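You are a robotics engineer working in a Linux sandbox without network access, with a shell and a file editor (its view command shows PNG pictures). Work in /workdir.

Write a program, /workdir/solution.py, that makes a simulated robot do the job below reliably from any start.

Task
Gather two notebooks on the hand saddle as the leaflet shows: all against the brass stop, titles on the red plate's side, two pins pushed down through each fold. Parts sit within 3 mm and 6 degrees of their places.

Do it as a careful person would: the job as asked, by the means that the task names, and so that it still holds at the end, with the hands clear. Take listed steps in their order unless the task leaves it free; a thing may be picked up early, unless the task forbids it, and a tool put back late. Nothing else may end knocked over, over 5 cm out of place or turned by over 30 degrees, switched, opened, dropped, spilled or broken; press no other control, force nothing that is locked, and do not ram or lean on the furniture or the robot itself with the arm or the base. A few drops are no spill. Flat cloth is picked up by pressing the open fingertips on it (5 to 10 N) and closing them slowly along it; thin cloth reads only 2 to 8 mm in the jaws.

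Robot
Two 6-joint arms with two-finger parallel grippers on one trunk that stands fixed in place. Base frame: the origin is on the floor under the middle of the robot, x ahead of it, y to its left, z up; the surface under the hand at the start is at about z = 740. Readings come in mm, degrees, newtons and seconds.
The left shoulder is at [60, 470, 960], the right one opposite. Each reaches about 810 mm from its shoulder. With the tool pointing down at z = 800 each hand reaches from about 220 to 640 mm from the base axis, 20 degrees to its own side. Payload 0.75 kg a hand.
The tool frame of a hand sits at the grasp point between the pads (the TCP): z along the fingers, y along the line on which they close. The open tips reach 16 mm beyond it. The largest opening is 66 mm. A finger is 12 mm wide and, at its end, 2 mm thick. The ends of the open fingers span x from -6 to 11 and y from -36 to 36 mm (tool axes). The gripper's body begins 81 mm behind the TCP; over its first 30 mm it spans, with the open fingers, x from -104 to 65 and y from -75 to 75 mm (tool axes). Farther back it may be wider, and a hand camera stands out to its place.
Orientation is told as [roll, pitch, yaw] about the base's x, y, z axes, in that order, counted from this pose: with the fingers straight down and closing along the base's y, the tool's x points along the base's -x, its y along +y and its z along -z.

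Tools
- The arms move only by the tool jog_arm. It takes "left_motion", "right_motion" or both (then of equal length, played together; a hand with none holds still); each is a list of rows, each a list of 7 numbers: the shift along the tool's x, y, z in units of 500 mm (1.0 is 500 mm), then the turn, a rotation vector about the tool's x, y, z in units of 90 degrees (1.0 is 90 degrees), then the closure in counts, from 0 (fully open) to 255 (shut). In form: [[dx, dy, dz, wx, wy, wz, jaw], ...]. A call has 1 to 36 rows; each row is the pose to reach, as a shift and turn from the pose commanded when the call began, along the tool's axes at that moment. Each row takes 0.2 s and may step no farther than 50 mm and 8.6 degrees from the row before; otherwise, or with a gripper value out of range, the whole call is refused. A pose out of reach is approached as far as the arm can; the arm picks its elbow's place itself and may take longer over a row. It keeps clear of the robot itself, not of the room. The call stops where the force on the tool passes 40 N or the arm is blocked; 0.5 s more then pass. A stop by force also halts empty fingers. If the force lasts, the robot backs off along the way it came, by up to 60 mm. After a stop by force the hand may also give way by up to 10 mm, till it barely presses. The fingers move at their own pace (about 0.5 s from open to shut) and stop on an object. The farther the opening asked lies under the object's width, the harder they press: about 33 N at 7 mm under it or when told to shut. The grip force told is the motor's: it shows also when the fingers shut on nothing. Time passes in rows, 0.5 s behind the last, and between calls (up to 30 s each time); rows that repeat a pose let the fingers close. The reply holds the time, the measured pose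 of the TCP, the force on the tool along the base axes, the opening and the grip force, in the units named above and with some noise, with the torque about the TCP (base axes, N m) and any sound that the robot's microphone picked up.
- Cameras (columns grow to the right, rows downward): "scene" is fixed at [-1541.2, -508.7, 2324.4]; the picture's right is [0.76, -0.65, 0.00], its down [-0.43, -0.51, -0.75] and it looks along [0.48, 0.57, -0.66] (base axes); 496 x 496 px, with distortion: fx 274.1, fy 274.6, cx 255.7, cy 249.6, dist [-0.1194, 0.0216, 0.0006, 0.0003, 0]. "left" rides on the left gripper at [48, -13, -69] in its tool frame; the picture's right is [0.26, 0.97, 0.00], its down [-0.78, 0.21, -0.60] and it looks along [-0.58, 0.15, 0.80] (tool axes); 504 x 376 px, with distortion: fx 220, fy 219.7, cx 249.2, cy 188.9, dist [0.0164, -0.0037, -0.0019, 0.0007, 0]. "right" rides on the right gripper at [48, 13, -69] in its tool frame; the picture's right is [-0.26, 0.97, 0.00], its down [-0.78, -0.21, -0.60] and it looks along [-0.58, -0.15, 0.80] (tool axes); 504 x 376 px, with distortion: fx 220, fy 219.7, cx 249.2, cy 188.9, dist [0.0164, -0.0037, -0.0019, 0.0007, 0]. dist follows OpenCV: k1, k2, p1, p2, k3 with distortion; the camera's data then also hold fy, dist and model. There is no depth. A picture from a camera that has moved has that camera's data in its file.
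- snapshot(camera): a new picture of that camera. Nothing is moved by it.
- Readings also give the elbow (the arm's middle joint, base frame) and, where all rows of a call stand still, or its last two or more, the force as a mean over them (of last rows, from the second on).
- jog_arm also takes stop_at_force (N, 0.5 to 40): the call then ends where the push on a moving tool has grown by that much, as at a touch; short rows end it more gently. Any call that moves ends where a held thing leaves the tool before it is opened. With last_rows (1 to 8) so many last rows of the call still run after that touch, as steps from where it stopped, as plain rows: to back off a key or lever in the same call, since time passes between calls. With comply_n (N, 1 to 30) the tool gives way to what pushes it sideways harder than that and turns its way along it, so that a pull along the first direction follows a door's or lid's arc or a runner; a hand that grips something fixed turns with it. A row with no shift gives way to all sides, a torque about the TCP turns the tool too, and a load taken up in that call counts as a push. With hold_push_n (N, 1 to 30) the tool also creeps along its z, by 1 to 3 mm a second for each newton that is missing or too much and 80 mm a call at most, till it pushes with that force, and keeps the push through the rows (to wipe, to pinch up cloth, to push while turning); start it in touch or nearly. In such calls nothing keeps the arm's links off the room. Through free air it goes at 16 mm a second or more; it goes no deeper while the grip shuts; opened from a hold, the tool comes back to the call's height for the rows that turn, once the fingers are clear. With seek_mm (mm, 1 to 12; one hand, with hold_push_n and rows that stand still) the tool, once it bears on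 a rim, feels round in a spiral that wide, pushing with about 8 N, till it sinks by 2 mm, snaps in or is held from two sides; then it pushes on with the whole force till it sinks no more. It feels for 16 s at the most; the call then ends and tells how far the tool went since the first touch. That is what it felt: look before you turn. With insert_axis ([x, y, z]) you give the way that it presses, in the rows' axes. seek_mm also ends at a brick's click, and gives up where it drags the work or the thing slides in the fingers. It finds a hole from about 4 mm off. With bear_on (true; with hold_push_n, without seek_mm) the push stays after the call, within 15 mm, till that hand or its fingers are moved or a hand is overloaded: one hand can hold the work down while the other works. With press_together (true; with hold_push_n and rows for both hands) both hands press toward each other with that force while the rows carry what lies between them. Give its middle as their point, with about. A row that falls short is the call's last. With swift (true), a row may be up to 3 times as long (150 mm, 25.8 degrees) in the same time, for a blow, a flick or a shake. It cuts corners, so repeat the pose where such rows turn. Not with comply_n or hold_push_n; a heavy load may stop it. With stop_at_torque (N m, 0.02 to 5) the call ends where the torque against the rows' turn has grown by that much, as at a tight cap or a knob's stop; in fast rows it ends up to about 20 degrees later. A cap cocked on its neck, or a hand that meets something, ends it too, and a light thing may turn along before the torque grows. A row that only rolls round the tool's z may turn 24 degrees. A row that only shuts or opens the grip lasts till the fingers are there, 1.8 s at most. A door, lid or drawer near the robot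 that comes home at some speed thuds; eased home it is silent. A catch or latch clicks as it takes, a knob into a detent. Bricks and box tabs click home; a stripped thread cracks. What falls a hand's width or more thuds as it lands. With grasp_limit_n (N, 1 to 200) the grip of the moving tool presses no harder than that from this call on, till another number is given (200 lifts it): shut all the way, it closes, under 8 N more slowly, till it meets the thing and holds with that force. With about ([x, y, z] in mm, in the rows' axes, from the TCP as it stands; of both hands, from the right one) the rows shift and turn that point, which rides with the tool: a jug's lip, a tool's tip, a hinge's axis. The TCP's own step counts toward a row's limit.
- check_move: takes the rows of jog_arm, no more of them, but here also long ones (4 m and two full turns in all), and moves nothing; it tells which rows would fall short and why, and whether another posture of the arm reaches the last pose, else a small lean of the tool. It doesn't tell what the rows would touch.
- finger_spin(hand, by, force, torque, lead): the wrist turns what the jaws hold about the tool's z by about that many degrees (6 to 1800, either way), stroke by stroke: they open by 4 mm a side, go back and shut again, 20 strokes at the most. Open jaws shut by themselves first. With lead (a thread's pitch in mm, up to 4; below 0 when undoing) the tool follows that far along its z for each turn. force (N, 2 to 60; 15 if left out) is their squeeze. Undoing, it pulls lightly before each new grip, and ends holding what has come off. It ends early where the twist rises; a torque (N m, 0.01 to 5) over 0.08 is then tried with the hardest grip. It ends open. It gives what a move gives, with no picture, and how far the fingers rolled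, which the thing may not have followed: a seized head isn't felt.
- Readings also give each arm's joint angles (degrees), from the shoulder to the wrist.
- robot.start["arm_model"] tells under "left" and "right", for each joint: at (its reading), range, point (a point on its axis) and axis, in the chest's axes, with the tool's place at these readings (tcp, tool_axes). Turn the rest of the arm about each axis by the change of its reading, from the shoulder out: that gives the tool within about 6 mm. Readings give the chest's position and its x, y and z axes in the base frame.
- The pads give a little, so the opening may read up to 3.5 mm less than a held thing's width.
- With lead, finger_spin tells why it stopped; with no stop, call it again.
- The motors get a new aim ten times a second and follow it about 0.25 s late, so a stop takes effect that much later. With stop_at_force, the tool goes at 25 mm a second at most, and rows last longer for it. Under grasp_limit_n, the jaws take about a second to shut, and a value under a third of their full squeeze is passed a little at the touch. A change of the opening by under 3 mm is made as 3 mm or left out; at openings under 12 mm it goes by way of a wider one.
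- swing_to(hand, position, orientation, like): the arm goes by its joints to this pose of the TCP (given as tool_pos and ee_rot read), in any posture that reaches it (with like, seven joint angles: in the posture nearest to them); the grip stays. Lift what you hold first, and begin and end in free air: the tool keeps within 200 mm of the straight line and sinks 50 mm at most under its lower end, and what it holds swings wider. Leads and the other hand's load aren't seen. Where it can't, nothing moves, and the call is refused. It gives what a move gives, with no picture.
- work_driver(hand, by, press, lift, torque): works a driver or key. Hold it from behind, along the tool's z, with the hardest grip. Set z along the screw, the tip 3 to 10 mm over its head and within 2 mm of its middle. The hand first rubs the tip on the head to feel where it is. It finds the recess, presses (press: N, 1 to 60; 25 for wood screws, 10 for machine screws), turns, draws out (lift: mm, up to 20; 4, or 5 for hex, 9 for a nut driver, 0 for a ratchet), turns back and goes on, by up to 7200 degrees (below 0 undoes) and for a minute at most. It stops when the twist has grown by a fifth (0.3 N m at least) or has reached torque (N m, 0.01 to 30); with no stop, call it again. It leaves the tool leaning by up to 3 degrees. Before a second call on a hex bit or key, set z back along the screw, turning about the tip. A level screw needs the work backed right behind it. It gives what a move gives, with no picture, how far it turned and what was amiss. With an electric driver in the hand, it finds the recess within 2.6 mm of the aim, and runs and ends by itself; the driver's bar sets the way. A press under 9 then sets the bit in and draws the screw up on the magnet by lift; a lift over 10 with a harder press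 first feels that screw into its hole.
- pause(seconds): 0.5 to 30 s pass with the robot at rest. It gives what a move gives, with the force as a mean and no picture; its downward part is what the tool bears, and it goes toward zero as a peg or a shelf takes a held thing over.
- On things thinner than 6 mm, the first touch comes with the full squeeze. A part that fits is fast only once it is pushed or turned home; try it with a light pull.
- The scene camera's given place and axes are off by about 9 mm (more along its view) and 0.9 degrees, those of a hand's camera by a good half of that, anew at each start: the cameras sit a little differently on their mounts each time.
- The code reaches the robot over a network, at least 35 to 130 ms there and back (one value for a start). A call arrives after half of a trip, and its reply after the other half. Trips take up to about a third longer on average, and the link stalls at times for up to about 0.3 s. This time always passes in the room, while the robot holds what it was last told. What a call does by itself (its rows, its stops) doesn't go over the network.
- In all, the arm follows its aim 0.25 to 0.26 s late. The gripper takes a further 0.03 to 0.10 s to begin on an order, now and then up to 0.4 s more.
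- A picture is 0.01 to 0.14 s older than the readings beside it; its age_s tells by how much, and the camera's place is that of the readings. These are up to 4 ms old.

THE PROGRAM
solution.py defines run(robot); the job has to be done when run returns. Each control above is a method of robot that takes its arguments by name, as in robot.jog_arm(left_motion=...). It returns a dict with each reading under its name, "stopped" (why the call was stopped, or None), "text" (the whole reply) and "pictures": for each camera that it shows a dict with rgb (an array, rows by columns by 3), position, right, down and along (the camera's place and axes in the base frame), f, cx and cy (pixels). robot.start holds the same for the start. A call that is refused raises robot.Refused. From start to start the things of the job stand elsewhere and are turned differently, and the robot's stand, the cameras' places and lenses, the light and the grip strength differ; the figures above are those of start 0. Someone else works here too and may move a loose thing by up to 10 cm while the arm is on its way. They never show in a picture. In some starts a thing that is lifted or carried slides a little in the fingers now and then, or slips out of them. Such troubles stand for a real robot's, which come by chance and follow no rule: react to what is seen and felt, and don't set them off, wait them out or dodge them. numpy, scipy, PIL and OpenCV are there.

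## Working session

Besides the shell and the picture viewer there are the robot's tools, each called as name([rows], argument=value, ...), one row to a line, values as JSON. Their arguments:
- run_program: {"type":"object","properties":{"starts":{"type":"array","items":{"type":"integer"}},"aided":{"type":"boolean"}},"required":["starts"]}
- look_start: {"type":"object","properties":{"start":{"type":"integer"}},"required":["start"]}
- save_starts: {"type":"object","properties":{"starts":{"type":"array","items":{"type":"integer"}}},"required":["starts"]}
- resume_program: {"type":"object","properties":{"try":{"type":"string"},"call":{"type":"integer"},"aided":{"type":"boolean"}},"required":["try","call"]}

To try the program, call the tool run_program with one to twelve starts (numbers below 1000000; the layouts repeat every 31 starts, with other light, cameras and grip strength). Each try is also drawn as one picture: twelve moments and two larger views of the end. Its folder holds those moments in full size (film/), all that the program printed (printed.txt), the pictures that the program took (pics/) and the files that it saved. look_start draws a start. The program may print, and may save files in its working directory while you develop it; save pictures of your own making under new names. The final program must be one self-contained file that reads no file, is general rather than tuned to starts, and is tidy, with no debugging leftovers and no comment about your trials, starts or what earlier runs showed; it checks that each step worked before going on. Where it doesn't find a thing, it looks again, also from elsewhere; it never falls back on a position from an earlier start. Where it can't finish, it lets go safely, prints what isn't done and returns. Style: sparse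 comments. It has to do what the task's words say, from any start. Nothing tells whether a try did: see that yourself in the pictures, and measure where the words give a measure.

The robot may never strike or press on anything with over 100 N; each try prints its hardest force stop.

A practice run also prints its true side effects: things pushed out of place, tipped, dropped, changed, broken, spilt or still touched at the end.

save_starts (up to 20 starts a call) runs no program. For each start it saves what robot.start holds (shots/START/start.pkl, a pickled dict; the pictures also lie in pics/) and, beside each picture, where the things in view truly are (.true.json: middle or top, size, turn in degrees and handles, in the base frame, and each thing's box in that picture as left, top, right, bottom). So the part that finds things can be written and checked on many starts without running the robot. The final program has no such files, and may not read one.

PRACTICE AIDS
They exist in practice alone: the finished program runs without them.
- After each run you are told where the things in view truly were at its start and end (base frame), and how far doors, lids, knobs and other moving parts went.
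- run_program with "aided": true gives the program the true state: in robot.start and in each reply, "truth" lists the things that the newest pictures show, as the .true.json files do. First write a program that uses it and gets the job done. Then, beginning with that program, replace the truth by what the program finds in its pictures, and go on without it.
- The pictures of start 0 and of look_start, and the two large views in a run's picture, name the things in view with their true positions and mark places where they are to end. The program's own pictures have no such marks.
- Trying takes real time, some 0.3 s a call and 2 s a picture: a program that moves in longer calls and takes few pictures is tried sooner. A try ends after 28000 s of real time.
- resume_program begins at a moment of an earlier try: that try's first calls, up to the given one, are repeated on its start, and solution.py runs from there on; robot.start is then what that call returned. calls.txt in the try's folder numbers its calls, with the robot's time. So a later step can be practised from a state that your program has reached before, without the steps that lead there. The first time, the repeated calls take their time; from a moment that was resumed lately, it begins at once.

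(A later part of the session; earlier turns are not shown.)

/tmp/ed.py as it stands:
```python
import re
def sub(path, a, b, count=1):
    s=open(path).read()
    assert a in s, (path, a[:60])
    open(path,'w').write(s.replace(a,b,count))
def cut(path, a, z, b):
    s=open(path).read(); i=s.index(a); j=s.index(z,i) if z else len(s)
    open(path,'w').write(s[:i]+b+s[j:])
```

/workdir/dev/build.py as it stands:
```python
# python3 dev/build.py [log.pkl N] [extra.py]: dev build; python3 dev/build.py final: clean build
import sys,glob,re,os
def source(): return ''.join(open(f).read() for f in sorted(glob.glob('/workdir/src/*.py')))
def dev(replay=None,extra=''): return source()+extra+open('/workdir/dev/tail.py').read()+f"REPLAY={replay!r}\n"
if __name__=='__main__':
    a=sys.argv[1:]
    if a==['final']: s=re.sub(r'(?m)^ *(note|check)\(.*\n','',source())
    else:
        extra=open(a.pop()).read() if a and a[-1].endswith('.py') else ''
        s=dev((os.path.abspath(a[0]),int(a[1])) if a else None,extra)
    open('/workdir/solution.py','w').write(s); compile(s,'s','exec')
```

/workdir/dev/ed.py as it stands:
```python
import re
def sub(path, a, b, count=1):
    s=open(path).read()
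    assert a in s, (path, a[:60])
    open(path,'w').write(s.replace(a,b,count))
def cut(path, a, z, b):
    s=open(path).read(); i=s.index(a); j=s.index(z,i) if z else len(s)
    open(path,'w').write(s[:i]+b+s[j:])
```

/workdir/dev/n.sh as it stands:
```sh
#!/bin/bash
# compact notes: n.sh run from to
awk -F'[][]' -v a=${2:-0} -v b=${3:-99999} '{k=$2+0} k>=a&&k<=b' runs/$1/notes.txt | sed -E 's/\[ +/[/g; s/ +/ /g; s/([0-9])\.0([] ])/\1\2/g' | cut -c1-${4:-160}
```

run_program(starts=[10,0,4], aided=true)

```text
start 10: the program ran to its end; ended at 912 s after 585 calls; force stops 0; side effects: none; picture: runs/035_start10/film.png
truly, at the start (base frame, mm): gathering saddle middle [549.0, 0.0, 824.0], turned -91.0 degrees; white folded section middle [376.0, 323.0, 795.0], turned -108.0 degrees; white folded section middle [634.0, -295.0, 788.0], turned -85.0 degrees; yellow folded section middle [370.0, -143.0, 795.0], turned 23.0 degrees; yellow folded section middle [641.0, 350.0, 795.0], turned -137.0 degrees; blue folded section middle [500.0, 311.0, 795.0], turned -75.0 degrees; blue folded section middle [371.0, -352.0, 795.0], turned -96.0 degrees; teal folded cover middle [400.0, 135.0, 795.0], turned 43.0 degrees; purple folded cover middle [482.0, -288.0, 795.0], turned -91.0 degrees; red register pin middle [364.0, 29.0, 782.0], turned -91.0 degrees; red register pin middle [363.0, -21.0, 782.0], turned -91.0 degrees; red register pin middle [419.0, 27.0, 782.0], turned -91.0 degrees; red register pin middle [418.0, -23.0, 782.0], turned -91.0 degrees; gathering board middle [489.0, 2.0, 757.0], turned -91.0 degrees
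truly, at the end (base frame, mm): gathering saddle middle [549.0, 0.0, 824.0], turned -91.0 degrees; white folded section middle [551.0, 75.0, 835.0], turned -91.0 degrees; white folded section middle [547.0, -75.0, 836.0], turned -91.0 degrees; yellow folded section middle [548.0, -74.0, 840.0], turned 89.0 degrees; yellow folded section middle [551.0, 74.0, 840.0], turned 89.0 degrees; blue folded section middle [551.0, 74.0, 844.0], turned -91.0 degrees; blue folded section middle [548.0, -74.0, 844.0], turned 89.0 degrees; teal folded cover middle [551.0, 74.0, 848.0], turned -91.0 degrees; purple folded cover middle [548.0, -74.0, 848.0], turned -91.0 degrees; red register pin middle [546.0, -109.0, 879.0], turned -153.0 degrees; red register pin middle [548.0, -40.0, 879.0], turned -125.0 degrees; red register pin middle [550.0, 40.0, 879.0], turned -64.0 degrees; red register pin middle [551.0, 109.0, 879.0], turned -62.0 degrees; address label middle [569.0, 655.0, 816.0], turned -90.0 degrees
truly, parts that move: brown mailer right inner wall turns from 90 (shut) to 0 (open) degrees: -0 at the start, -0 to -0 on the way, -0 at the end
GOOD 11 bad

start 0: the program ran to its end; ended at 1000 s after 704 calls; force stops 0; side effects: none; picture: runs/035_start0/film.png
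truly, at the start (base frame, mm): gathering saddle middle [511.0, 14.0, 824.0], turned -89.0 degrees; white folded section middle [342.0, 332.0, 795.0], turned -89.0 degrees; white folded section middle [601.0, -355.0, 795.0], turned -39.0 degrees; yellow folded section middle [341.0, -108.0, 795.0], turned 42.0 degrees; yellow folded section middle [594.0, 333.0, 795.0], turned 75.0 degrees; blue folded section middle [447.0, 303.0, 795.0], turned -89.0 degrees; blue folded section middle [350.0, -308.0, 795.0], turned -89.0 degrees; teal folded cover middle [344.0, 162.0, 795.0], turned -89.0 degrees; purple folded cover middle [455.0, -277.0, 795.0], turned -89.0 degrees; red register pin middle [324.0, 35.0, 782.0], turned -89.0 degrees; red register pin middle [325.0, -15.0, 782.0], turned -89.0 degrees; red register pin middle [379.0, 36.0, 782.0], turned -89.0 degrees; red register pin middle [380.0, -14.0, 782.0], turned -89.0 degrees; gathering board middle [451.0, 13.0, 757.0], turned -89.0 degrees
truly, at the end (base frame, mm): gathering saddle middle [511.0, 14.0, 824.0], turned -89.0 degrees; white folded section middle [510.0, 89.0, 836.0], turned -89.0 degrees; white folded section middle [512.0, -61.0, 836.0], turned -89.0 degrees; yellow folded section middle [512.0, -60.0, 840.0], turned -89.0 degrees; yellow folded section middle [510.0, 88.0, 840.0], turned 91.0 degrees; blue folded section middle [510.0, 88.0, 844.0], turned -89.0 degrees; blue folded section middle [512.0, -60.0, 844.0], turned 91.0 degrees; teal folded cover middle [510.0, 88.0, 848.0], turned -89.0 degrees; purple folded cover middle [512.0, -60.0, 848.0], turned -89.0 degrees; red register pin middle [510.0, 53.0, 879.0], turned -68.0 degrees; red register pin middle [511.0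, -25.0, 879.0], turned -118.0 degrees; red register pin middle [513.0, -95.0, 879.0], turned -108.0 degrees; red register pin middle [509.0, 123.0, 879.0], turned -69.0 degrees; address label middle [519.0, 705.0, 816.0], turned -90.0 degrees
truly, parts that move: brown mailer right inner wall turns from 90 (shut) to 0 (open) degrees: -0 at the start, -0 to -0 on the way, -0 at the end; brown mailer right outer wall turns from 90 (shut) to 0 (open) degrees: -0 at the start, -0 to -0 on the way, -0 at the end
GOOD 12 bad

start 4: the program ran to its end; ended at 1034 s after 667 calls; force stops 0; side effects: none; picture: runs/035_start4/film.png
truly, at the start (base frame, mm): gathering saddle middle [497.0, -80.0, 824.0], turned -85.0 degrees; white folded section middle [342.0, 315.0, 795.0], turned -90.0 degrees; white folded section middle [615.0, -347.0, 794.0], turned 178.0 degrees; yellow folded section middle [325.0, -162.0, 795.0], turned -135.0 degrees; yellow folded section middle [595.0, 343.0, 795.0], turned 49.0 degrees; blue folded section middle [448.0, 335.0, 795.0], turned 113.0 degrees; blue folded section middle [340.0, -325.0, 795.0], turned -90.0 degrees; teal folded cover middle [370.0, 141.0, 795.0], turned -90.0 degrees; purple folded cover middle [461.0, -340.0, 795.0], turned -74.0 degrees; red register pin middle [320.0, 19.0, 782.0], turned -90.0 degrees; red register pin middle [320.0, -31.0, 782.0], turned -90.0 degrees; red register pin middle [375.0, 19.0, 782.0], turned -90.0 degrees; red register pin middle [375.0, -31.0, 782.0], turned -90.0 degrees; gathering board middle [446.0, -5.0, 757.0], turned -90.0 degrees
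truly, at the end (base frame, mm): gathering saddle middle [498.0, -81.0, 824.0], turned -85.0 degrees; white folded section middle [492.0, -7.0, 836.0], turned -85.0 degrees; white folded section middle [504.0, -155.0, 836.0], turned -85.0 degrees; yellow folded section middle [504.0, -154.0, 840.0], turned 95.0 degrees; yellow folded section middle [492.0, -7.0, 840.0], turned -85.0 degrees; blue folded section middle [492.0, -6.0, 844.0], turned -85.0 degrees; blue folded section middle [504.0, -155.0, 844.0], turned 95.0 degrees; teal folded cover middle [492.0, -7.0, 848.0], turned -85.0 degrees; purple folded cover middle [504.0, -154.0, 848.0], turned -85.0 degrees; red register pin middle [507.0, -189.0, 879.0], turned -117.0 degrees; red register pin middle [501.0, -119.0, 879.0], turned -116.0 degrees; red register pin middle [489.0, 28.0, 879.0], turned -74.0 degrees; red register pin middle [495.0, -41.0, 879.0], turned -94.0 degrees
truly, parts that move: brown mailer right inner wall turns from 90 (shut) to 0 (open) degrees: -0 at the start, -0 to -0 on the way, -0 at the end; brown mailer right outer wall turns from 90 (shut) to 0 (open) degrees: -0 at the start, -0 to -0 on the way, -0 at the end
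GOOD 10 bad
```

```bash
cd /workdir; python3 dev/s.py 035; cp -r src src_v7
```

```text
035_start0 |19 wR*4>..|42 wR2 pass19 !44 white section is not where it was! pass20$|65 wR1s..|102 wL2s..|142 yL2 ~3s.|178 yR*5.. ~9|205 bR2 ~12s.|237 bL1s.|274 tL1s..|314 pR1s...|360 PR0|409 PL0 MISS MISS MISS MISS MISS MISS !573 a pin does not find its hole!$$$ MISS MISS|643 PR0|675 PL0 END704 cpu79 :: GOOD 12 bad
035_start4 |19 wR5 ~10s....|76 wL2 !90 saddle is not where it was!$|117 wL2(27.9/25.3)s..... LEFT174|177 yL5 ~10s.|217 yR*5.. LEFT233 !233 right arm was stopped on its way!$$|273 yR*5.. ~10|306 bR2 ~12s.|339 bL2 ~9s. LEFT381...s.. LEFT419..|430 tL1s....|486 pR1 pass38 ~3s..|526 PR0|559 PR0|597 PR0|627 PL0 END667 cpu77 :: GOOD 10 bad
035_start10 |19 wR4 ~3s..|59 wL2 ~4s...|108 yL*6>.... LEFT137|140 yL2 ~3s.|177 yR*6. ~5|205 bR2 ~9s..|245 bL1s..|285 tL3 ~11(33.8/43.0)s....|341 pR1s.|375 PR1|437 PL1|496 PR0 LEFT528|532 PL0 END585 cpu69 :: GOOD 11 bad
```

```bash
cd /workdir; dev/n.sh 035_start0 205 222 210 | grep -v odd; dev/n.sh 035_start0 36 45 200;  dev/n.sh 035_start10 285 305 210 | grep -v odd | tail -6; dev/n.sh 035_start4 84 90 200
```

```text
[205] left yellow sup1.00/46 S0.82/162 est[74.2 -0 88] rpy[-0.2 -0 -0.1] true[74 -0.3 88] y0 t0
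[205] plan blue section 1 right 1.5 True LEAF along-40 across-20 off-65 cam+1 [0 0 180 106 0 56]
[207] pick blue sup0.93/58 S0.00/0 est[319.8 -166.1 41.7] rpy[-0.3 -0 -0.1] true[319.1 -166.6 43] y0 t0
[209] pick blue sup0.98/63 S0.00/0 est[320.1 -166.2 41.2] rpy[-0.4 -0.1 -0.1] true[319.1 -166.6 43] y0 t0
[211] pick blue sup0.97/72 S0.00/0 est[320.2 -166 41.3] rpy[-0.7 -0.2 -0.1] true[319.1 -166.6 43] y0 t0
[212] leaf 0.3
[215] held blue sup1.00/72 S0.00/0 est[322 -167.9 88.8] rpy[-0.6 0.1 -0.6] true[321.1 -168.6 91] y-1 t0 hand[57.9 10.1 44.1] F[0.7 -1.1 -5.1] o0.3
[217] held blue sup0.96/72 S0.81/59 est[106.3 -0.9 199.6] rpy[-1 0.5 0.5] true[107 -0.9 201] y0 t0 hand[65.6 17.8 48.2] F[11.4 4.1 -0.9] o0.3
[217] saddle 59 0.81
[219] held blue sup1.00/72 S0.75/56 est[107.5 0.4 148.9] rpy[-0.5 0 -0] true[107 0.1 150] y0 t0 hand[66.4 17.7 49.2] F[0.8 0.3 1.9] o0.3
[221] held blue sup1.00/72 S0.70/67 est[107 0 114] rpy[-0.6 0.4 0.1] true[106 -0.9 115] y0 t0 hand[66.6 17.2 49.7] F[1.3 -1.2 2.2] o0.3
[36] held white sup1.00/52 S0.00/0 est[372.1 82.5 91.1] rpy[-0 -0.1 49.6] true[372.5 80.5 90] y49 t0 hand[-22.8 -7.3 51.6] F[1 -0.2 -5.3] o4.0
[38] odd purple0.11/47
[42] odd purple0.17/29
[42] set white sup1.00/51 S0.80/30 est[330.8 49 42.9] rpy[-0.2 -0.1 0] true[330.9 47.2 43] y0 t0
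[42] plan white section 1 right 1.5 True LEAF along40 across-20 off65 cam-1 [0 0 0 106 0 48]
[42] passage 18.9 923 53
[44] pick white sup0.03/60 S0.00/0 est[330.5 47.7 42.8] rpy[-0 -0.2 -0.1] true[267.4 23.3 43] y1 t0
[44] TROUBLE the white section is not where it was
[45] passage 19.7 1080 35
[292] facing 4.4
[296] leaf 0.0
[299] held teal sup0.99/79 S0.79/113 est[-137.1 -156 86.7] rpy[2.3 3.5 -46.3] true[-138.3 -154.4 87] y-47 t4 hand[61.3 -20.1 47.4] F[0.7 -0.4 -3.9] o0.0
[302] held teal sup0.94/80 S0.79/70 est[-110.7 2 196.3] rpy[0.2 1.6 0.2] true[-111.1 3.1 198] y0 t1 hand[56.7 -9.6 47.1] F[15.5 -4.7 0] o0.0
[302] saddle 72 0.78
[304] held teal sup0.96/79 S0.80/92 est[-108 -0.6 148] rpy[0.2 0.7 -0.4] true[-107 1.1 149] y-1 t0 hand[57.6 -10.4 48.1] F[0.8 -0.3 2.1] o0.0
[85] leaf 0.2
[88] held white sup0.88/78 S0.00/0 est[-404.1 -130.8 93.1] rpy[1.2 0 -2.4] true[-415.6 -126.3 92] y-3 t1 hand[57.5 11.6 31.8] F[1.5 -0.3 -5.6] o0.2
[90] odd steel0.19/32
[90] held white sup0.90/78 S0.19/32 est[-105.2 2.3 191.4] rpy[-0.3 -0.3 -0.1] true[-116.2 3.1 191] y0 t0 hand[57.5 11.6 31.6] F[-5.6 3.2 0.1] o0.2
[90] saddle 32 0.19
[90] TROUBLE the saddle is not where it was
```

```bash
cd /workdir; dev/n.sh 035_start0 409 470 200 | grep -v odd | cut -c1-170; cat dev/rp.py
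```

```text
[409] pin plan -39 left 0.1 along-16 across-20 off-39 cam-1
[412] pick red sup0.96/23 S0.88/128 est[-22.7 -185.6 29.1] rpy[0.6 -3.4 89.4] true[-24.3 -186.6 30] y0 t4
[414] pick red sup0.96/26 S0.84/101 est[-22.4 -185.3 29.2] rpy[0.3 -3.5 89.4] true[-24.3 -186.6 30] y0 t4
[416] pick red sup0.97/32 S0.81/83 est[-22.5 -185 29.1] rpy[0.6 -3.8 89.4] true[-24.3 -186.6 30] y0 t4
[419] grip 11.5
[421] held red sup0.80/20 S0.88/113 est[-22.6 -185.3 69.4] rpy[-1.2 -1.5 89.4] true[-25.3 -186.6 71] y0 t2 hand[14.6 4.3 31] F[0.7 -1.7 -4.3] o11.5
[423] saddle 115 0.94
[428] near 10 tip [2.7 0.2 11] 0.1
[431] near 10 tip [2 1.1 10.7] -2.5
[435] near 10 tip [2.1 1.3 11] -1.3
[439] near 10 tip [2 1 10.1] -1.0
[443] near 10 tip [1.3 0.7 10.7] -0.7
[446] sunk 9 tip [0.5 0.1 -4.6] 6.9
[446] MISS
[449] near 10 tip [2.4 1.5 9.9] 0.8
[453] near 10 tip [2 0.7 9.2] 0.4
[461] near 10 tip [1.7 0.4 9.7] -0.7
[464] near 10 tip [1.7 0.5 10.2] -1.9
[467] near 10 tip [1.8 0.8 10.5] -2.6
[470] near 10 tip [1.8 0.8 10.8] -0.8
# offline replay: python3 dev/rp.py log.pkl [scale cols call...] -> overlays of the looks that ended at these calls
import sys; sys.path[:0]=['/workdir','/workdir/dev']
import build; from ov0 import tile
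def replay(log,n=10**6,want=(),scale=1,crop=None,quiet=False,extra='',dots=True):
    G={}; exec(build.dev((log,n),extra),G); ims={}; np=G['np']; cv2=G['cv2']
    if quiet: G['note']=lambda *a:None
    lk=G['Job'].look
    def look(job,arm,thing=None,*a,**k):
        v=lk(job,arm,thing,*a,**k); sc=job.scene; c=len(G['REC'].log); G['JOB']=job; G['VIEW']=v
        if c in want:
            P=sc.outline(v,[t for t in sc.things if t.tracked or t is thing]).points; px=v.project(P); im=(v.image+(1-v.clear[...,None])*(0,0,40)).clip(0,255).astype(np.uint8)
            if crop:
                a=np.clip(v.project(sc.frame(thing)[:3,3]).astype(int)-crop//2,0,v.size-crop); im=im[a[1]:a[1]+crop,a[0]:a[0]+crop]; px=px-a
            im=cv2.resize(im,None,fx=scale,fy=scale,interpolation=cv2.INTER_CUBIC)
            for a in px if dots else (): cv2.circle(im,tuple(((a+.5)*scale*16-8).astype(int)),10,(255,0,255),-1,cv2.LINE_AA,4)
            im=np.ascontiguousarray(im[::-1,::-1]); cv2.putText(im,str(c),(5,20),0,.6,(255,255,0),2); ims[c]=im
        return v
    G['Job'].look=look; G['run'](None)
    return G,[ims[c] for c in want if c in ims]
if __name__=='__main__':
    import os
    a=sys.argv; want=[int(x) for x in a[4:]]
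    G,ims=replay(a[1],max(want) if want else 10**6,want,float(a[2]) if want else 1,quiet=bool(want),crop=int(os.environ.get('CROP',0)))
    if ims: tile(ims,int(a[3]))
```

```bash
cd /workdir; ls; wc -l src/*.py dev/*.py; cat src/a_geom.py
```

```text
dev
pics
runs
shots
solution.py
src
src_v3
src_v4
src_v5
src_v6
src_v7
start0
stats.py
   294 src/a_geom.py
   624 src/b_vision.py
   298 src/c_motion.py
   229 src/d_plan.py
   585 src/e_job.py
    36 dev/ba0.py
    36 dev/ba1.py
    48 dev/base.py
    32 dev/boxcal.py
    11 dev/build.py
    15 dev/col.py
    44 dev/col2.py
    10 dev/dr.py
    18 dev/e1.py
    19 dev/e2.py
    26 dev/e3.py
    22 dev/e4.py
    19 dev/e5.py
    13 dev/e6.py
     8 dev/ed.py
    20 dev/fing.py
    48 dev/fing2.py
   112 dev/fit0.py
    25 dev/fr.py
    21 dev/g1.py
    43 dev/g2.py
    32 dev/g3.py
    38 dev/g4.py
    41 dev/g5.py
    61 dev/g6.py
    43 dev/g7.py
    35 dev/g8.py
    20 dev/g9.py
    23 dev/hv.py
    37 dev/k1.py
    18 dev/k2.py
    12 dev/mont.py
    13 dev/ov0.py
     6 dev/p1.py
    24 dev/rp.py
    35 dev/s.py
     7 dev/show.py
    31 dev/sv.py
    45 dev/t1.py
    49 dev/t2.py
    45 dev/t3.py
    31 dev/t4.py
    53 dev/t5.py
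    50 dev/t6.py
   108 dev/tail.py
  3513 total
"""Gathers two notebooks on the hand saddle and pins them through their folds.

Lengths are in mm and angles in degrees. The hand cameras fit edge models of the
things; one filter keeps their poses together with the errors of both arms.
"""
import copy
import itertools
from collections import namedtuple

import cv2
import numpy as np
from scipy.ndimage import gaussian_filter1d
from scipy.optimize import least_squares, linear_sum_assignment
from scipy.spatial import ConvexHull
from scipy.spatial.transform import Rotation

HANDS = ("left", "right")
SIDE = {"left": 1, "right": -1}
TABLE_Z, BOARD_Z = 740.0, 752.0
UPPER_ARM, FOREARM, HAND_LENGTH = np.array([59.55, 0, 300]), 300.0, 199.75
TIP = np.array([3.2, 0, 16])
OPEN = 66.0
REACH = 598.0
JOINT_LOW, JOINT_HIGH = np.array([-175, -104, 2, -175, 0, -175]), np.array([175, 70, 178, 175, 126, 175])

FOLDS = ("section", "cover")
FOLD_LENGTH, FOLD_HEIGHT, FOLD_HOLE = 140.0, 86.0, 35.0
RIDGE_Z, STOP_HALF = 122.4, 4.0
PIN_LENGTH, PIN_HEAD, SHAFT_RADIUS, BLOCK_Z = 60.0, 16.0, 1.2, 774.0
SLOPE = np.tan(np.radians(20))


class Trouble(Exception):
    """A step did not work and may be tried again."""


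class Impasse(Exception):
    """The job cannot go on."""


def expect(condition, trouble):
    if not condition:
        raise Trouble(trouble)


# ---------------------------------------------------------------- geometry

def pose(rot=np.eye(3), pos=(0, 0, 0)):
    m = np.eye(4)
    m[:3, :3], m[:3, 3] = rot, pos
    return m


def shift(x=0.0, y=0.0, z=0.0):
    return pose(pos=(x, y, z))


def turn(axis, angle):
    c, s = np.cos(np.radians(angle)), np.sin(np.radians(angle))
    i, j = (axis + 1) % 3, (axis + 2) % 3
    m = np.eye(4)
    m[i, i], m[i, j], m[j, i], m[j, j] = c, -s, s, c
    return m


def twist(v):
    return pose(Rotation.from_rotvec(v[:3], degrees=True).as_matrix(), v[3:])


def untwist(m):
    return np.r_[Rotation.from_matrix(m[:3, :3]).as_rotvec(degrees=True), m[:3, 3]]


def inv(m):
    return pose(m[:3, :3].T, -m[:3, :3].T @ m[:3, 3])


def apply(m, points):
    return np.asarray(points, float) @ m[:3, :3].T + m[:3, 3]


def blend(a, b, t):
    step = untwist(inv(a) @ b)
    return a @ twist(step * t)


def unit(v):
    return v / np.maximum(np.linalg.norm(v, axis=-1, keepdims=True), 1e-9)


def heading(m):
    return np.degrees(np.arctan2(m[1, 0], m[0, 0]))


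def standing(x, y, yaw, z=BOARD_Z):
    return shift(x, y, z) @ turn(2, yaw)


def grid(*axes):
    return np.stack(np.meshgrid(*axes, indexing="ij"), -1).reshape(-1, len(axes)).astype(float)


DOWN = turn(1, 180)


def pointing(pos, yaw, lean=0.0):
    """Tool pose, fingers down; a positive lean takes the wrist to the camera's side."""
    return shift(*pos) @ turn(2, yaw) @ DOWN @ turn(1, -lean)


def shoulder(hand):
    return np.array([60.0, 470.0 * SIDE[hand], 960.0])


def links(hand, q):
    s = -SIDE[hand]
    upper = shift(*shoulder(hand)) @ turn(2, s * q[0]) @ turn(1, q[1])
    elbow = upper @ shift(*UPPER_ARM) @ turn(1, q[2])
    wrist = elbow @ shift(z=FOREARM) @ turn(2, s * q[3]) @ turn(1, q[4])
    return upper, elbow, wrist, wrist @ turn(2, s * q[5]) @ shift(z=HAND_LENGTH)


def forward(hand, q):
    return links(hand, q)[3]


def wrist_offset(hand, m):
    return m[..., :3, 3] - HAND_LENGTH * m[..., :3, 2] - shoulder(hand)


def stretch(hand, m):
    return np.linalg.norm(wrist_offset(hand, m), axis=-1)


def joints(hand, m):
    """Joint angles, elbow up, for one tool pose or a stack of them."""
    s, w = -SIDE[hand], wrist_offset(hand, m)
    upper, crank = np.linalg.norm(UPPER_ARM), np.arctan2(UPPER_ARM[0], UPPER_ARM[2])
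    bend = np.arccos(np.clip(((w * w).sum(-1) - upper ** 2 - FOREARM ** 2) / (2 * upper * FOREARM), -1, 1))
    lift = (np.arctan2(np.hypot(w[..., 0], w[..., 1]), w[..., 2])
            - np.arctan2(FOREARM * np.sin(bend), upper + FOREARM * np.cos(bend)))
    pan = np.arctan2(w[..., 1], w[..., 0])
    r = np.swapaxes(Rotation.from_euler("ZY", np.stack([pan, lift + bend], -1)).as_matrix(), -1, -2) @ m[..., :3, :3]
    return np.degrees(np.stack([s * pan, lift - crank, bend + crank, s * np.arctan2(r[..., 1, 2], r[..., 0, 2]),
                                np.arccos(np.clip(r[..., 2, 2], -1, 1)), s * np.arctan2(r[..., 2, 1], -r[..., 2, 0])], -1))


def within_reach(hand, m, limit=REACH + 2):
    """The pose, leant about its TCP toward the shoulder as far as is needed to reach it."""
    for _ in range(8):
        excess = stretch(hand, m) - limit
        if excess < 0.05:
            break
        axis = np.cross(m[:3, 2], unit(wrist_offset(hand, m)))
        angle = min(excess / HAND_LENGTH / max(np.linalg.norm(axis), 0.2), 0.3)
        m = pose(Rotation.from_rotvec(unit(axis) * angle).as_matrix() @ m[:3, :3], m[:3, 3])
    return m


def gravity_load(hand, q):
    """Rough weight torque (N m) on each joint."""
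    upper, elbow, wrist, tool = links(hand, q)
    masses = [(8.0, upper[:3, 3] / 2 + elbow[:3, 3] / 2), (7.4, elbow[:3, 3] * 0.45 + wrist[:3, 3] * 0.55),
              (7.4, tool[:3, 3] - 120 * tool[:3, 2])]
    load = np.zeros(6)
    for k, (j, link) in enumerate(((1, upper), (2, elbow), (4, wrist))):
        arm = sum(weight * (at - link[:3, 3]) for weight, at in masses[k:])
        load[j] = (arm[0] * link[1, 1] - arm[1] * link[0, 1]) / 1000
    return load


def read_pose(reply, hand):
    rot = Rotation.from_euler("xyz", reply[hand + "_ee_rot"], degrees=True).as_matrix()
    return pose(rot, reply[hand + "_tool_pos"]) @ DOWN


def camera_pose(picture):
    u, _, vt = np.linalg.svd(np.array([picture["right"], picture["down"], picture["along"]], float).T)
    return pose(u @ vt, picture["position"])


def climb(score, mean, spread, rounds=8, count=600):
    """Cross-entropy search for the arguments with the highest score."""
    rng = np.random.default_rng(0)
    mean, spread = np.array(mean, float), np.array(spread, float)
    best, top, floor = mean, -np.inf, spread * 0.03
    for _ in range(rounds):
        tries = mean + rng.normal(size=(count, len(mean))) * spread
        tries[0] = best
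        scores = score(tries)
        order = np.argsort(-scores)
        best, top = tries[order[0]], scores[order[0]]
        elite = tries[order[:max(8, count // 30)]]
        mean, spread = elite[:len(elite) // 2].mean(0), 0.8 * elite.std(0) + 0.15 * spread + floor
    return best, top


# ---------------------------------------------------------------- shapes

class Shape:
    """Edges with the normals of their two faces, the triangles that hide things, and convex hulls."""

    def __init__(self, *prisms):
        self.edges, self.face_a, self.face_b, self.crease, self.triangles = (
            np.concatenate(part) for part in zip(*prisms))
        self.hulls = [hull(part[0].reshape(-1, 3)) for part in prisms]


def hull(points):
    """Rows of normal and offset, so that the largest product with a point is about its distance."""
    normals = np.unique(np.r_[ConvexHull(points).equations[:, :3], np.eye(3), -np.eye(3)].round(5), axis=0)
    return np.c_[normals, -(points @ normals.T).max(0)]


def prism(profile, x0, x1, place=np.eye(4), creases=(True, True), caps=True):
    a = np.array(profile, float)
    b, n = np.roll(a, -1, 0), len(a)
    normal = unit(np.c_[np.zeros(n), (b - a)[:, 1], -(b - a)[:, 0]]) @ place[:3, :3].T
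    along = np.tile(place[:3, 0], (n, 1))
    a0, a1, b0, b1 = (apply(place, np.c_[np.full(n, x), p]) for p in (a, b) for x in (x0, x1))
    edges = np.concatenate([np.stack(pair, 1) for pair in ((a0, a1), (a0, b0), (a1, b1))])
    triangles = [np.stack((a0, a1, b1), 1), np.stack((a0, b1, b0), 1)]
    if caps:
        triangles += [np.array([(p[0], p[i], p[i + 1]) for i in range(1, n - 1)]) for p in (a0, a1)]
    return (edges, np.r_[normal, normal, normal], np.r_[np.roll(normal, 1, 0), -along, along],
            np.repeat(creases, (n, 2 * n)), np.concatenate(triangles))


def mirrored(half):
    return list(half) + [(-y, z) for y, z in half[::-1] if y]


def fold_shape(foot, card):
    outline = mirrored([(foot - card * 0.94, 0), (foot, card * 0.34), (1.41, 85.0), (0.83, 85.75), (0, FOLD_HEIGHT)])
    return Shape(prism(outline + [(0, 84.4)], -FOLD_LENGTH / 2, FOLD_LENGTH / 2, creases=(False, False), caps=False))


def ring(radius, count=16):
    angles = np.arange(count) * 2 * np.pi / count
    return np.c_[np.cos(angles), np.sin(angles)] * radius


SHAPES = {
    "board": Shape(prism(mirrored([(160, -12), (160, 0)]), -420, 420)),
    "saddle": Shape(prism(mirrored([(54.6, 0), (54.6, 12.6)]), -164.4, 164.4),
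                    prism(mirrored([(40.7, 12.6), (1.3, RIDGE_Z)]), -154.8, 154.8),
                    prism(mirrored([(52.5, 12.6), (7.1, 144)]), -3.7, 3.7)),
    "section": fold_shape(32.4, 1.2),
    "cover": fold_shape(32.0, 0.9),
    "pin": Shape(prism(ring(6.4), -PIN_HEAD + 0.15, -0.15, turn(1, -90), creases=(False, False))),
}
TABLE = np.array([(0, 0, 1, -TABLE_Z)])
LEAFLET = hull(np.r_[grid((-300, 300), (220, 520), [-12]), grid((-300, 300), (365, 520), [280])])
AROUND_BOARD = [LEAFLET, hull(grid((-900, -585), (-20, 520), (-12, 280))), np.array([(-1, 0, 0, 640)])]
ROBOT = [hull(grid((-300, 180), (-650, 650), (740, 840)))] + [hull(grid((0, 130), (400 * s, 540 * s), (840, 1000))) for s in (1, -1)]
PIN_BLOCK = hull(grid((-12, 12), (-12, 12), (-PIN_LENGTH, -38)))


def hidden(eye, points, triangles):
    rays, a = points - eye, triangles[:, 0]
    e1, e2, s = triangles[:, 1] - a, triangles[:, 2] - a, eye - a
    det = -rays @ np.cross(e1, e2).T
    det[np.abs(det) < 1e-9] = 1e-9
    q = np.cross(s, e1)
    u, v, t = rays @ np.cross(e2, s).T / det, rays @ q.T / det, (e2 * q).sum(1) / det
    ahead = (1 - t) * np.linalg.norm(rays, axis=1)[:, None] > 1.0
    return ((u >= 0) & (v >= 0) & (u + v <= 1) & (t > 0) & ahead).any(1)


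def finger_hulls(opening):
    """Convex pieces of both fingers, in the tool's frame."""
    blade = [(-1.7, 0, 16), (8.1, 0, 16), (8.1, 2.5, 16), (-1.7, 2.5, 16),
             (-24, 5.8, -45), (20.5, 5.8, -45), (20.5, 28.5, -45), (-24, 28.5, -45)]
    root = [(-19, 4.5, -30), (17.5, 4.5, -30), (17.5, 22, -30), (10, 38, -42), (0, 45, -52),
            (-30, 6, -70), (22, 6, -70), (20, 52, -70), (-30, 52, -70)]
    return [(np.array(piece, float) + (0, opening / 2 - 0.2, 0)) * (1, s, 1) for s in (1, -1) for piece in (blade, root)]


BODY_BOXES = [grid(*spans) for spans in (((-32, 32), (-75, 75), (-111, -72)), ((-104, 65), (-32, 32), (-125, -81)),
                                         ((34, 66), (-32, 32), (-81, -58)), ((-42, 42), (-42, 42), (-235, -125)))]


def finger_outline(opening):
    """Points on the outline of both fingertips, their tangents and a point inside the finger."""
    y = opening / 2 - 0.2
    lines = [((-1.7, y, 16), (-14.65, y + 3.5, -19), 12), ((-1.7, y, 16), (8.1, y, 16), 5),
             ((8.1, y + 2.33, 16), (13.1, y + 13.1, -9), 12)]
    rows = []
    for s in (1, -1):
        for a, b, count in lines:
            a, b = np.multiply(a, (1, s, 1)), np.multiply(b, (1, s, 1))
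            rows += [(a + t * (b - a), unit(b - a), (3, s * (y + 2), 2)) for t in np.linspace(0.15, 0.85, count)]
    return [np.array(column, float) for column in zip(*rows)]
```

```bash
cd /workdir; cat src/c_motion.py
```

```text
# ---------------------------------------------------------------- moving

def box_points(corners):
    low, high = corners.min(0), corners.max(0)
    points = grid(*[np.linspace(a, b, int(np.ceil((b - a) / 24)) + 1) for a, b in zip(low, high)])
    return points[((points == low) | (points == high)).any(1)]


BODY = np.concatenate([box_points(box) for box in BODY_BOXES])
HAND_HULLS = [hull(box) for box in BODY_BOXES] + [hull(np.concatenate(finger_hulls(36)))]
FOREARM_HULL = hull(grid((-45, 45), (-45, 45), (-40, FOREARM)))
ASTRAY = np.array([9, 9, 9, 35, 35, 35])
PIN_AXIS = grid([0], [0], np.linspace(-PIN_LENGTH, 0, 5))
FOLD_RIM = np.concatenate([leaf_points(np.linspace(-70, 70, 8), (0, 43, 86)), leaf_points((-70, 70), (21, 65))])


def finger_points(opening, count=9):
    pieces = finger_hulls(opening)
    blades = [piece[:4] + t * (piece[4:] - piece[:4]) for piece in pieces[::2] for t in np.linspace(0, 1, count)]
    return np.concatenate(blades + pieces[1::2])


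def arm_points(hand, tool):
    """Points along the forearm's underside."""
    _, elbow, wrist, _ = links(hand, joints(hand, tool))
    return np.linspace(elbow[:3, 3], wrist[:3, 3], 8) - (0, 0, 40)


def arm_solids(hand, tool):
    return [(tool, h) for h in HAND_HULLS] + [(links(hand, joints(hand, tool))[1], FOREARM_HULL)]


class Obstacles:
    def __init__(self, solids):
        planes = [np.c_[h[:, :3] @ m[:3, :3].T, h[:, 3] - h[:, :3] @ m[:3, :3].T @ m[:3, 3]] for m, h in solids]
        self.starts = np.cumsum([0] + [len(p) for p in planes[:-1]])
        self.planes = np.concatenate(planes)

    def each(self, points):
        return np.maximum.reduceat(points @ self.planes[:, :3].T + self.planes[:, 3], self.starts, 1)

    def distance(self, points):
        """Least distance to any of the solids; those far from the points' middle are passed over."""
        middle = points.mean(0)
        rough = self.each(middle[None])[0]
        near = np.flatnonzero(rough < rough.min() + np.linalg.norm(points - middle, axis=1).max())
        ends = np.r_[self.starts[1:], len(self.planes)]
        return min((self.planes[a:b, :3] @ points.T + self.planes[a:b, 3:]).max(0).min()
                   for a, b in zip(self.starts[near], ends[near]))


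def drawn_in(hand, path):
    """The poses, shifted toward the shoulder as far as the arm's reach and its wrist demand."""
    path = np.array(path)
    for _ in range(60):
        far = (stretch(hand, path) > REACH + 2.5) | (joints(hand, path)[:, 4] > JOINT_HIGH[4] - 3)
        far[[0, -1]] = False
        if not far.any():
            break
        path[far, :3, 3] -= 3 * unit(wrist_offset(hand, path[far]) * (1, 1, 0))
    return path


def arc(hand, start, goal, bulge, long_way):
    """Poses on a bowed arc about the shoulder, with the tool turning about the vertical."""
    centre = shoulder(hand) * (1, 1, 0)
    a, b = (np.array([np.hypot(*p[:2]), np.arctan2(p[1], p[0]), p[2]]) for p in (start[:3, 3] - centre, goal[:3, 3] - centre))
    change = goal[:3, :3] @ start[:3, :3].T
    yaw = np.degrees(np.arctan2(change[1, 0] - change[0, 1], change[0, 0] + change[1, 1]))
    yaw -= np.copysign(360, yaw) * long_way
    rest = Rotation.from_matrix(turn(2, -yaw)[:3, :3] @ change).as_rotvec()
    length = np.linalg.norm(goal[:3, 3] - start[:3, 3]) + 2 * abs(bulge)
    t = np.linspace(0, 1, int(max(length / 15, abs(yaw) / 5, np.linalg.norm(rest) * 15)) + 2)[:, None]
    radius, angle, z = (a + t * (b - a) + np.sin(np.pi * t) * (bulge, 0, 0)).T
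    path = np.tile(np.eye(4), (len(t), 1, 1))
    path[:, :3, :3] = (Rotation.from_euler("z", t * yaw, degrees=True) * Rotation.from_rotvec(t * rest)).as_matrix() @ start[:3, :3]
    path[:, :3, 3] = centre + np.c_[radius * np.cos(angle), radius * np.sin(angle), z]
    return list(path)


def by_joints(hand, start, goal):
    ends = joints(hand, drawn_in(hand, [start, start, goal, goal])[1:3])
    return [forward(hand, q) for q in np.linspace(*ends, int(np.abs(ends[1] - ends[0]).max() / 3) + 2)]


def passage(hand, start, goal, points, obstacles):
    """Poses that lead up, over and down to the goal, as low and as straight as is safe."""
    def room(m):
        return obstacles.distance(np.r_[apply(m, points), arm_points(hand, m)])

    goal = within_reach(hand, goal)
    least, lowest = np.minimum([room(start) - 2, room(goal) - 2], 8), max(min(start[2, 3], goal[2, 3]), 820)
    ways = [(rise / 40 + extra, lowest + rise, shape) for rise in np.arange(0, max(1101 - lowest, 1), 20)
            for extra, shape in ((0, (0, 0)), (1, (-50, 0)), (1.5, (45, 0)), (2, (-110, 0)), (3, (0, 1)), (4, (-70, 1)), (12, None))]
    best = (np.inf, None)
    for cost, height, shape in sorted(ways, key=lambda way: way[0]):
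        if cost >= best[0]:
            break
        ends = [raised(m, max(height - m[2, 3], 0)) for m in (start, goal)]
        over = arc(hand, *ends, *shape) if shape else by_joints(hand, *ends)
        legs = line(start, ends[0])[:-1], over, line(ends[1], goal)[1:]
        path = drawn_in(hand, sum(legs, []))
        q = joints(hand, path)
        cost += 40 * (np.abs(np.diff(q, axis=0)).max() > 25 or ((q < JOINT_LOW) | (q > JOINT_HIGH))[1:-1].any())
        wanted = np.repeat((least[0], 22, least[1]), [len(leg) for leg in legs])
        for k in np.argsort(np.arange(len(path)) % 5, kind="stable"):
            if cost < best[0]:
                cost += (max(wanted[k] - room(path[k]), 0) / 9) ** 2
        best = min(best, (cost, path), key=lambda way: way[0])
    note("passage", round(best[0], 1), best[1][:, 2, 3].max().round(), len(best[1])) if best[0] > 6 else 0
    return list(best[1])


def line(start, goal):
    step = untwist(inv(start) @ goal)
    count = int(max(np.linalg.norm(step[3:]) / 8, np.linalg.norm(step[:3]) / 3)) + 2
    return [blend(start, goal, t) for t in np.linspace(0, 1, count)]


def raised(m, height):
    return shift(z=height) @ m


class Arm:
    """One arm. Its joints rest within a band of friction round their command, so commands lead by that much."""

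    SAG = np.array([0, 0.16, 0.14, 0, 0.3, 0])
    BAND, BAND_LOAD = np.array([0.19, 0.1, 0.18, 0.18, 0.3, 0.18]), np.array([0, 0.11, 0.035, 0, 0, 0])

    def __init__(self, robot, scene, hand):
        self.robot, self.scene, self.hand = robot, scene, hand
        self.nominal_mount = inv(read_pose(robot.start, hand)) @ camera_pose(robot.start["pictures"][hand])
        self.command, self.bias, self.jaw, self.held, self.width = None, np.zeros(6), 0, None, 0.0
        self.read(robot.start)

    def read(self, reply):
        self.reply = reply
        for hand in HANDS:
            self.scene.readings[hand] = joints(hand, read_pose(reply, hand))
            self.scene.openings[hand] = reply[hand + "_opening"]
        return reply

    @property
    def q(self):
        return self.scene.readings[self.hand]

    @property
    def tool(self):
        return self.scene.tool(self.hand)

    @property
    def opening(self):
        return self.scene.openings[self.hand]

    @property
    def holds(self):
        return self.jaw == 255 and self.opening >= self.width / 2 - 0.3

    @property
    def force(self):
        return np.array(self.reply[self.hand + "_wrist_force"])

    def friction(self, q):
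        """Middle and half width of the band in which reading minus command lies."""
        load = gravity_load(self.hand, q)
        return self.SAG * load + self.bias, self.BAND + self.BAND_LOAD * np.abs(load)

    def snap(self):
        picture = self.robot.snapshot(camera=self.hand)["pictures"][self.hand]
        self.scene.readings[self.hand] = joints(self.hand, camera_pose(picture) @ inv(self.nominal_mount))
        view = View(self.hand, picture, dict(self.scene.readings), dict(self.scene.openings))
        if self.hand in self.scene.mounts:
            view.mask_fingers(self.scene.mounts[self.hand])
        return view

    def swing(self, m):
        angles = Rotation.from_matrix((m @ inv(DOWN))[:3, :3]).as_euler("xyz", degrees=True)
        q = joints(self.hand, m)
        self.read(self.robot.swing_to(hand=self.hand, position=m[:3, 3].tolist(), orientation=angles.tolist(),
                                      like=np.insert(q, 2, 0).tolist()))
        self.command = q

    def play(self, commands, **options):
        """Sends joint commands as rows; tells whether they all ran."""
        poses = [forward(self.hand, self.command)]
        for m in (forward(self.hand, q) for q in commands):
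            last, step = poses[-1], untwist(inv(poses[-1]) @ m)
            count = int(max(np.linalg.norm(step[:3]) / 8, np.linalg.norm(step[3:]) / 46)) + 1
            poses += [blend(last, m, (k + 1) / count) for k in range(count)]
        for first in range(0, len(poses) - 1, 36):
            part = poses[first:first + 37]
            steps = [untwist(inv(part[0]) @ m) for m in part[1:]]
            rows = [(s[3:] / 500).tolist() + (s[:3] / 90).tolist() + [self.jaw] for s in steps]
            self.read(self.robot.jog_arm(**{self.hand + "_motion": rows}, **options))
            stopped = self.reply["stopped"] or ""
            astray = np.abs(untwist(inv(forward(self.hand, self.q)) @ part[-1]) / ASTRAY).max() > 1
            if stopped or astray:
                self.command = self.q - self.friction(self.q)[0]
                self.width = np.inf if "left the tool" in stopped else self.width
                if not stopped:
                    note("ASTRAY", self.q, commands[-1])
                    self.swing(raised(forward(self.hand, self.q), 10))
                return False
        self.command = commands[-1]
        return True

    def follow(self, path, speed=1.0, free=True, **options):
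        """Moves through true tool poses; speed 1 is about 130 mm or 33 degrees a second."""
        track = np.array([self.q] + [self.scene.joints_for(self.hand, within_reach(self.hand, m)) for m in path[1:]])
        steps = [untwist(inv(a) @ b) for a, b in zip(path, path[1:])]
        run = np.r_[0, np.cumsum([max(np.linalg.norm(s[3:]) / 26, np.linalg.norm(s[:3]) / 6.5) + 1e-6 for s in steps])]
        count = int(run[-1] / speed) + 2
        ease = np.linspace(0, 1, count + 1)
        ease -= np.sin(2 * np.pi * ease) / (2 * np.pi) * min(0.6, 3 / count)
        track = np.array([np.interp(ease * run[-1], run, column) for column in track.T]).T
        way, mark, commands = np.zeros(6), self.q.copy(), []
        middle, band = self.friction(self.q)
        lead = np.clip((self.command - self.q + middle) / band, -1, 1)
        for q in track[1:]:
            moved = np.abs(q - mark) > 0.06
            way[moved] = lead[moved] = np.sign(q - mark)[moved]
            mark[moved] = q[moved]
            middle, band = self.friction(q)
            commands.append(q - middle + band * lead)
        before = self.q
        if not self.play(commands + commands[-1:], **options):
            return False
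        if free and stretch(self.hand, path[-1]) < 590:
            self.bias += np.where((np.abs(self.q - before) > 1) & (way != 0), 0.25 * (self.q - track[-1]), 0)
        return True

    def go(self, goal, speed=1.0, **options):
        return self.follow(line(self.tool, goal), speed, **options)

    def step(self, change, moved):
        """Turns the joints by small angles and leaves the command in the middle of their friction."""
        target = self.q + change
        middle, band = self.friction(target)
        done = self.play([target - middle + band * np.sign(change)] * 3 + [target - middle])
        self.bias += np.where(moved & done, 0.2 * np.clip(self.q - target, -0.4, 0.4), 0)
        return done

    def trim(self, goal, point=TIP, tolerance=(1.0, 1.0, 2.5), tries=4, axes=np.eye(3)):
        """Small joint steps that bring a point of the tool to its goal, within a tolerance along each of the axes."""
        scale = np.r_[1.6 / np.array(tolerance), np.full(3, 0.6)]

        def error(m):
            return scale * np.r_[axes @ apply(m, point),
                                 Rotation.from_matrix(m[:3, :3] @ goal[:3, :3].T).as_rotvec(degrees=True)]

        for _ in range(tries):
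            tool = self.tool
            miss = axes @ (apply(goal, point) - apply(tool, point))
            if np.linalg.norm(miss[:2] / tolerance[:2]) < 1 and abs(miss[2]) < tolerance[2]:
                break
            jac = np.array([error(self.scene.tool(self.hand, self.q + d * 0.01)) - error(tool) for d in np.eye(6)]).T * 100
            wanted, used = error(goal) - error(tool), np.array([1, abs(miss[2]) > max(3.3, tolerance[2]), 1, 1, 1, 1], float)
            for _ in range(2):
                change = used * np.linalg.solve((jac * used).T @ (jac * used) + np.eye(6), (jac * used).T @ wanted)
                used *= np.abs(change) > 0.04
            if not self.step(change * used, np.arange(6) != 1):
                break

    def sink_axes(self, place):
        """Rows of axes at a place; turning the shoulder alone moves a point there along the third."""
        out = unit(place - shoulder(self.hand))
        across = unit(np.cross((0, 0, 1), out))
        return np.array([out, across, np.cross(out, across)])

    def sink(self, depth):
        """Lowers the tool by the shoulder alone, the steadiest way to go straight down at the shoulder's height."""
        lever = np.linalg.norm((self.tool[:3, 3] - shoulder(self.hand))[:2])
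        middle, band = self.friction(self.q)
        command = self.q - middle
        command[1] += band[1] + np.degrees(depth / lever)
        return self.play([command] * 2)

    def open_to(self, opening):
        """Sets the opening for the next move."""
        self.jaw = int(round(255 * (1 - opening / OPEN)))

    def grip(self, opening, force=None):
        self.open_to(opening)
        self.play([self.command] * (7 if force else 3), **({"grasp_limit_n": force} if force else {}))

    def points(self):
        """The hand and what it holds, in the tool's frame."""
        parts = [BODY, finger_points(self.opening)]
        if self.held:
            parts.append(apply(self.held.local, PIN_AXIS if self.held.kind == "pin" else FOLD_RIM))
        return np.concatenate(parts)

    def travel(self, goal, speed=1.0):
        other = HANDS[self.hand == "left"]
        obstacles = Obstacles(self.scene.solids([self.held]) + arm_solids(other, self.scene.tool(other)))
        expect(self.follow(passage(self.hand, self.tool, goal, self.points(), obstacles), speed),
               f"the {self.hand} arm was stopped on its way")
```

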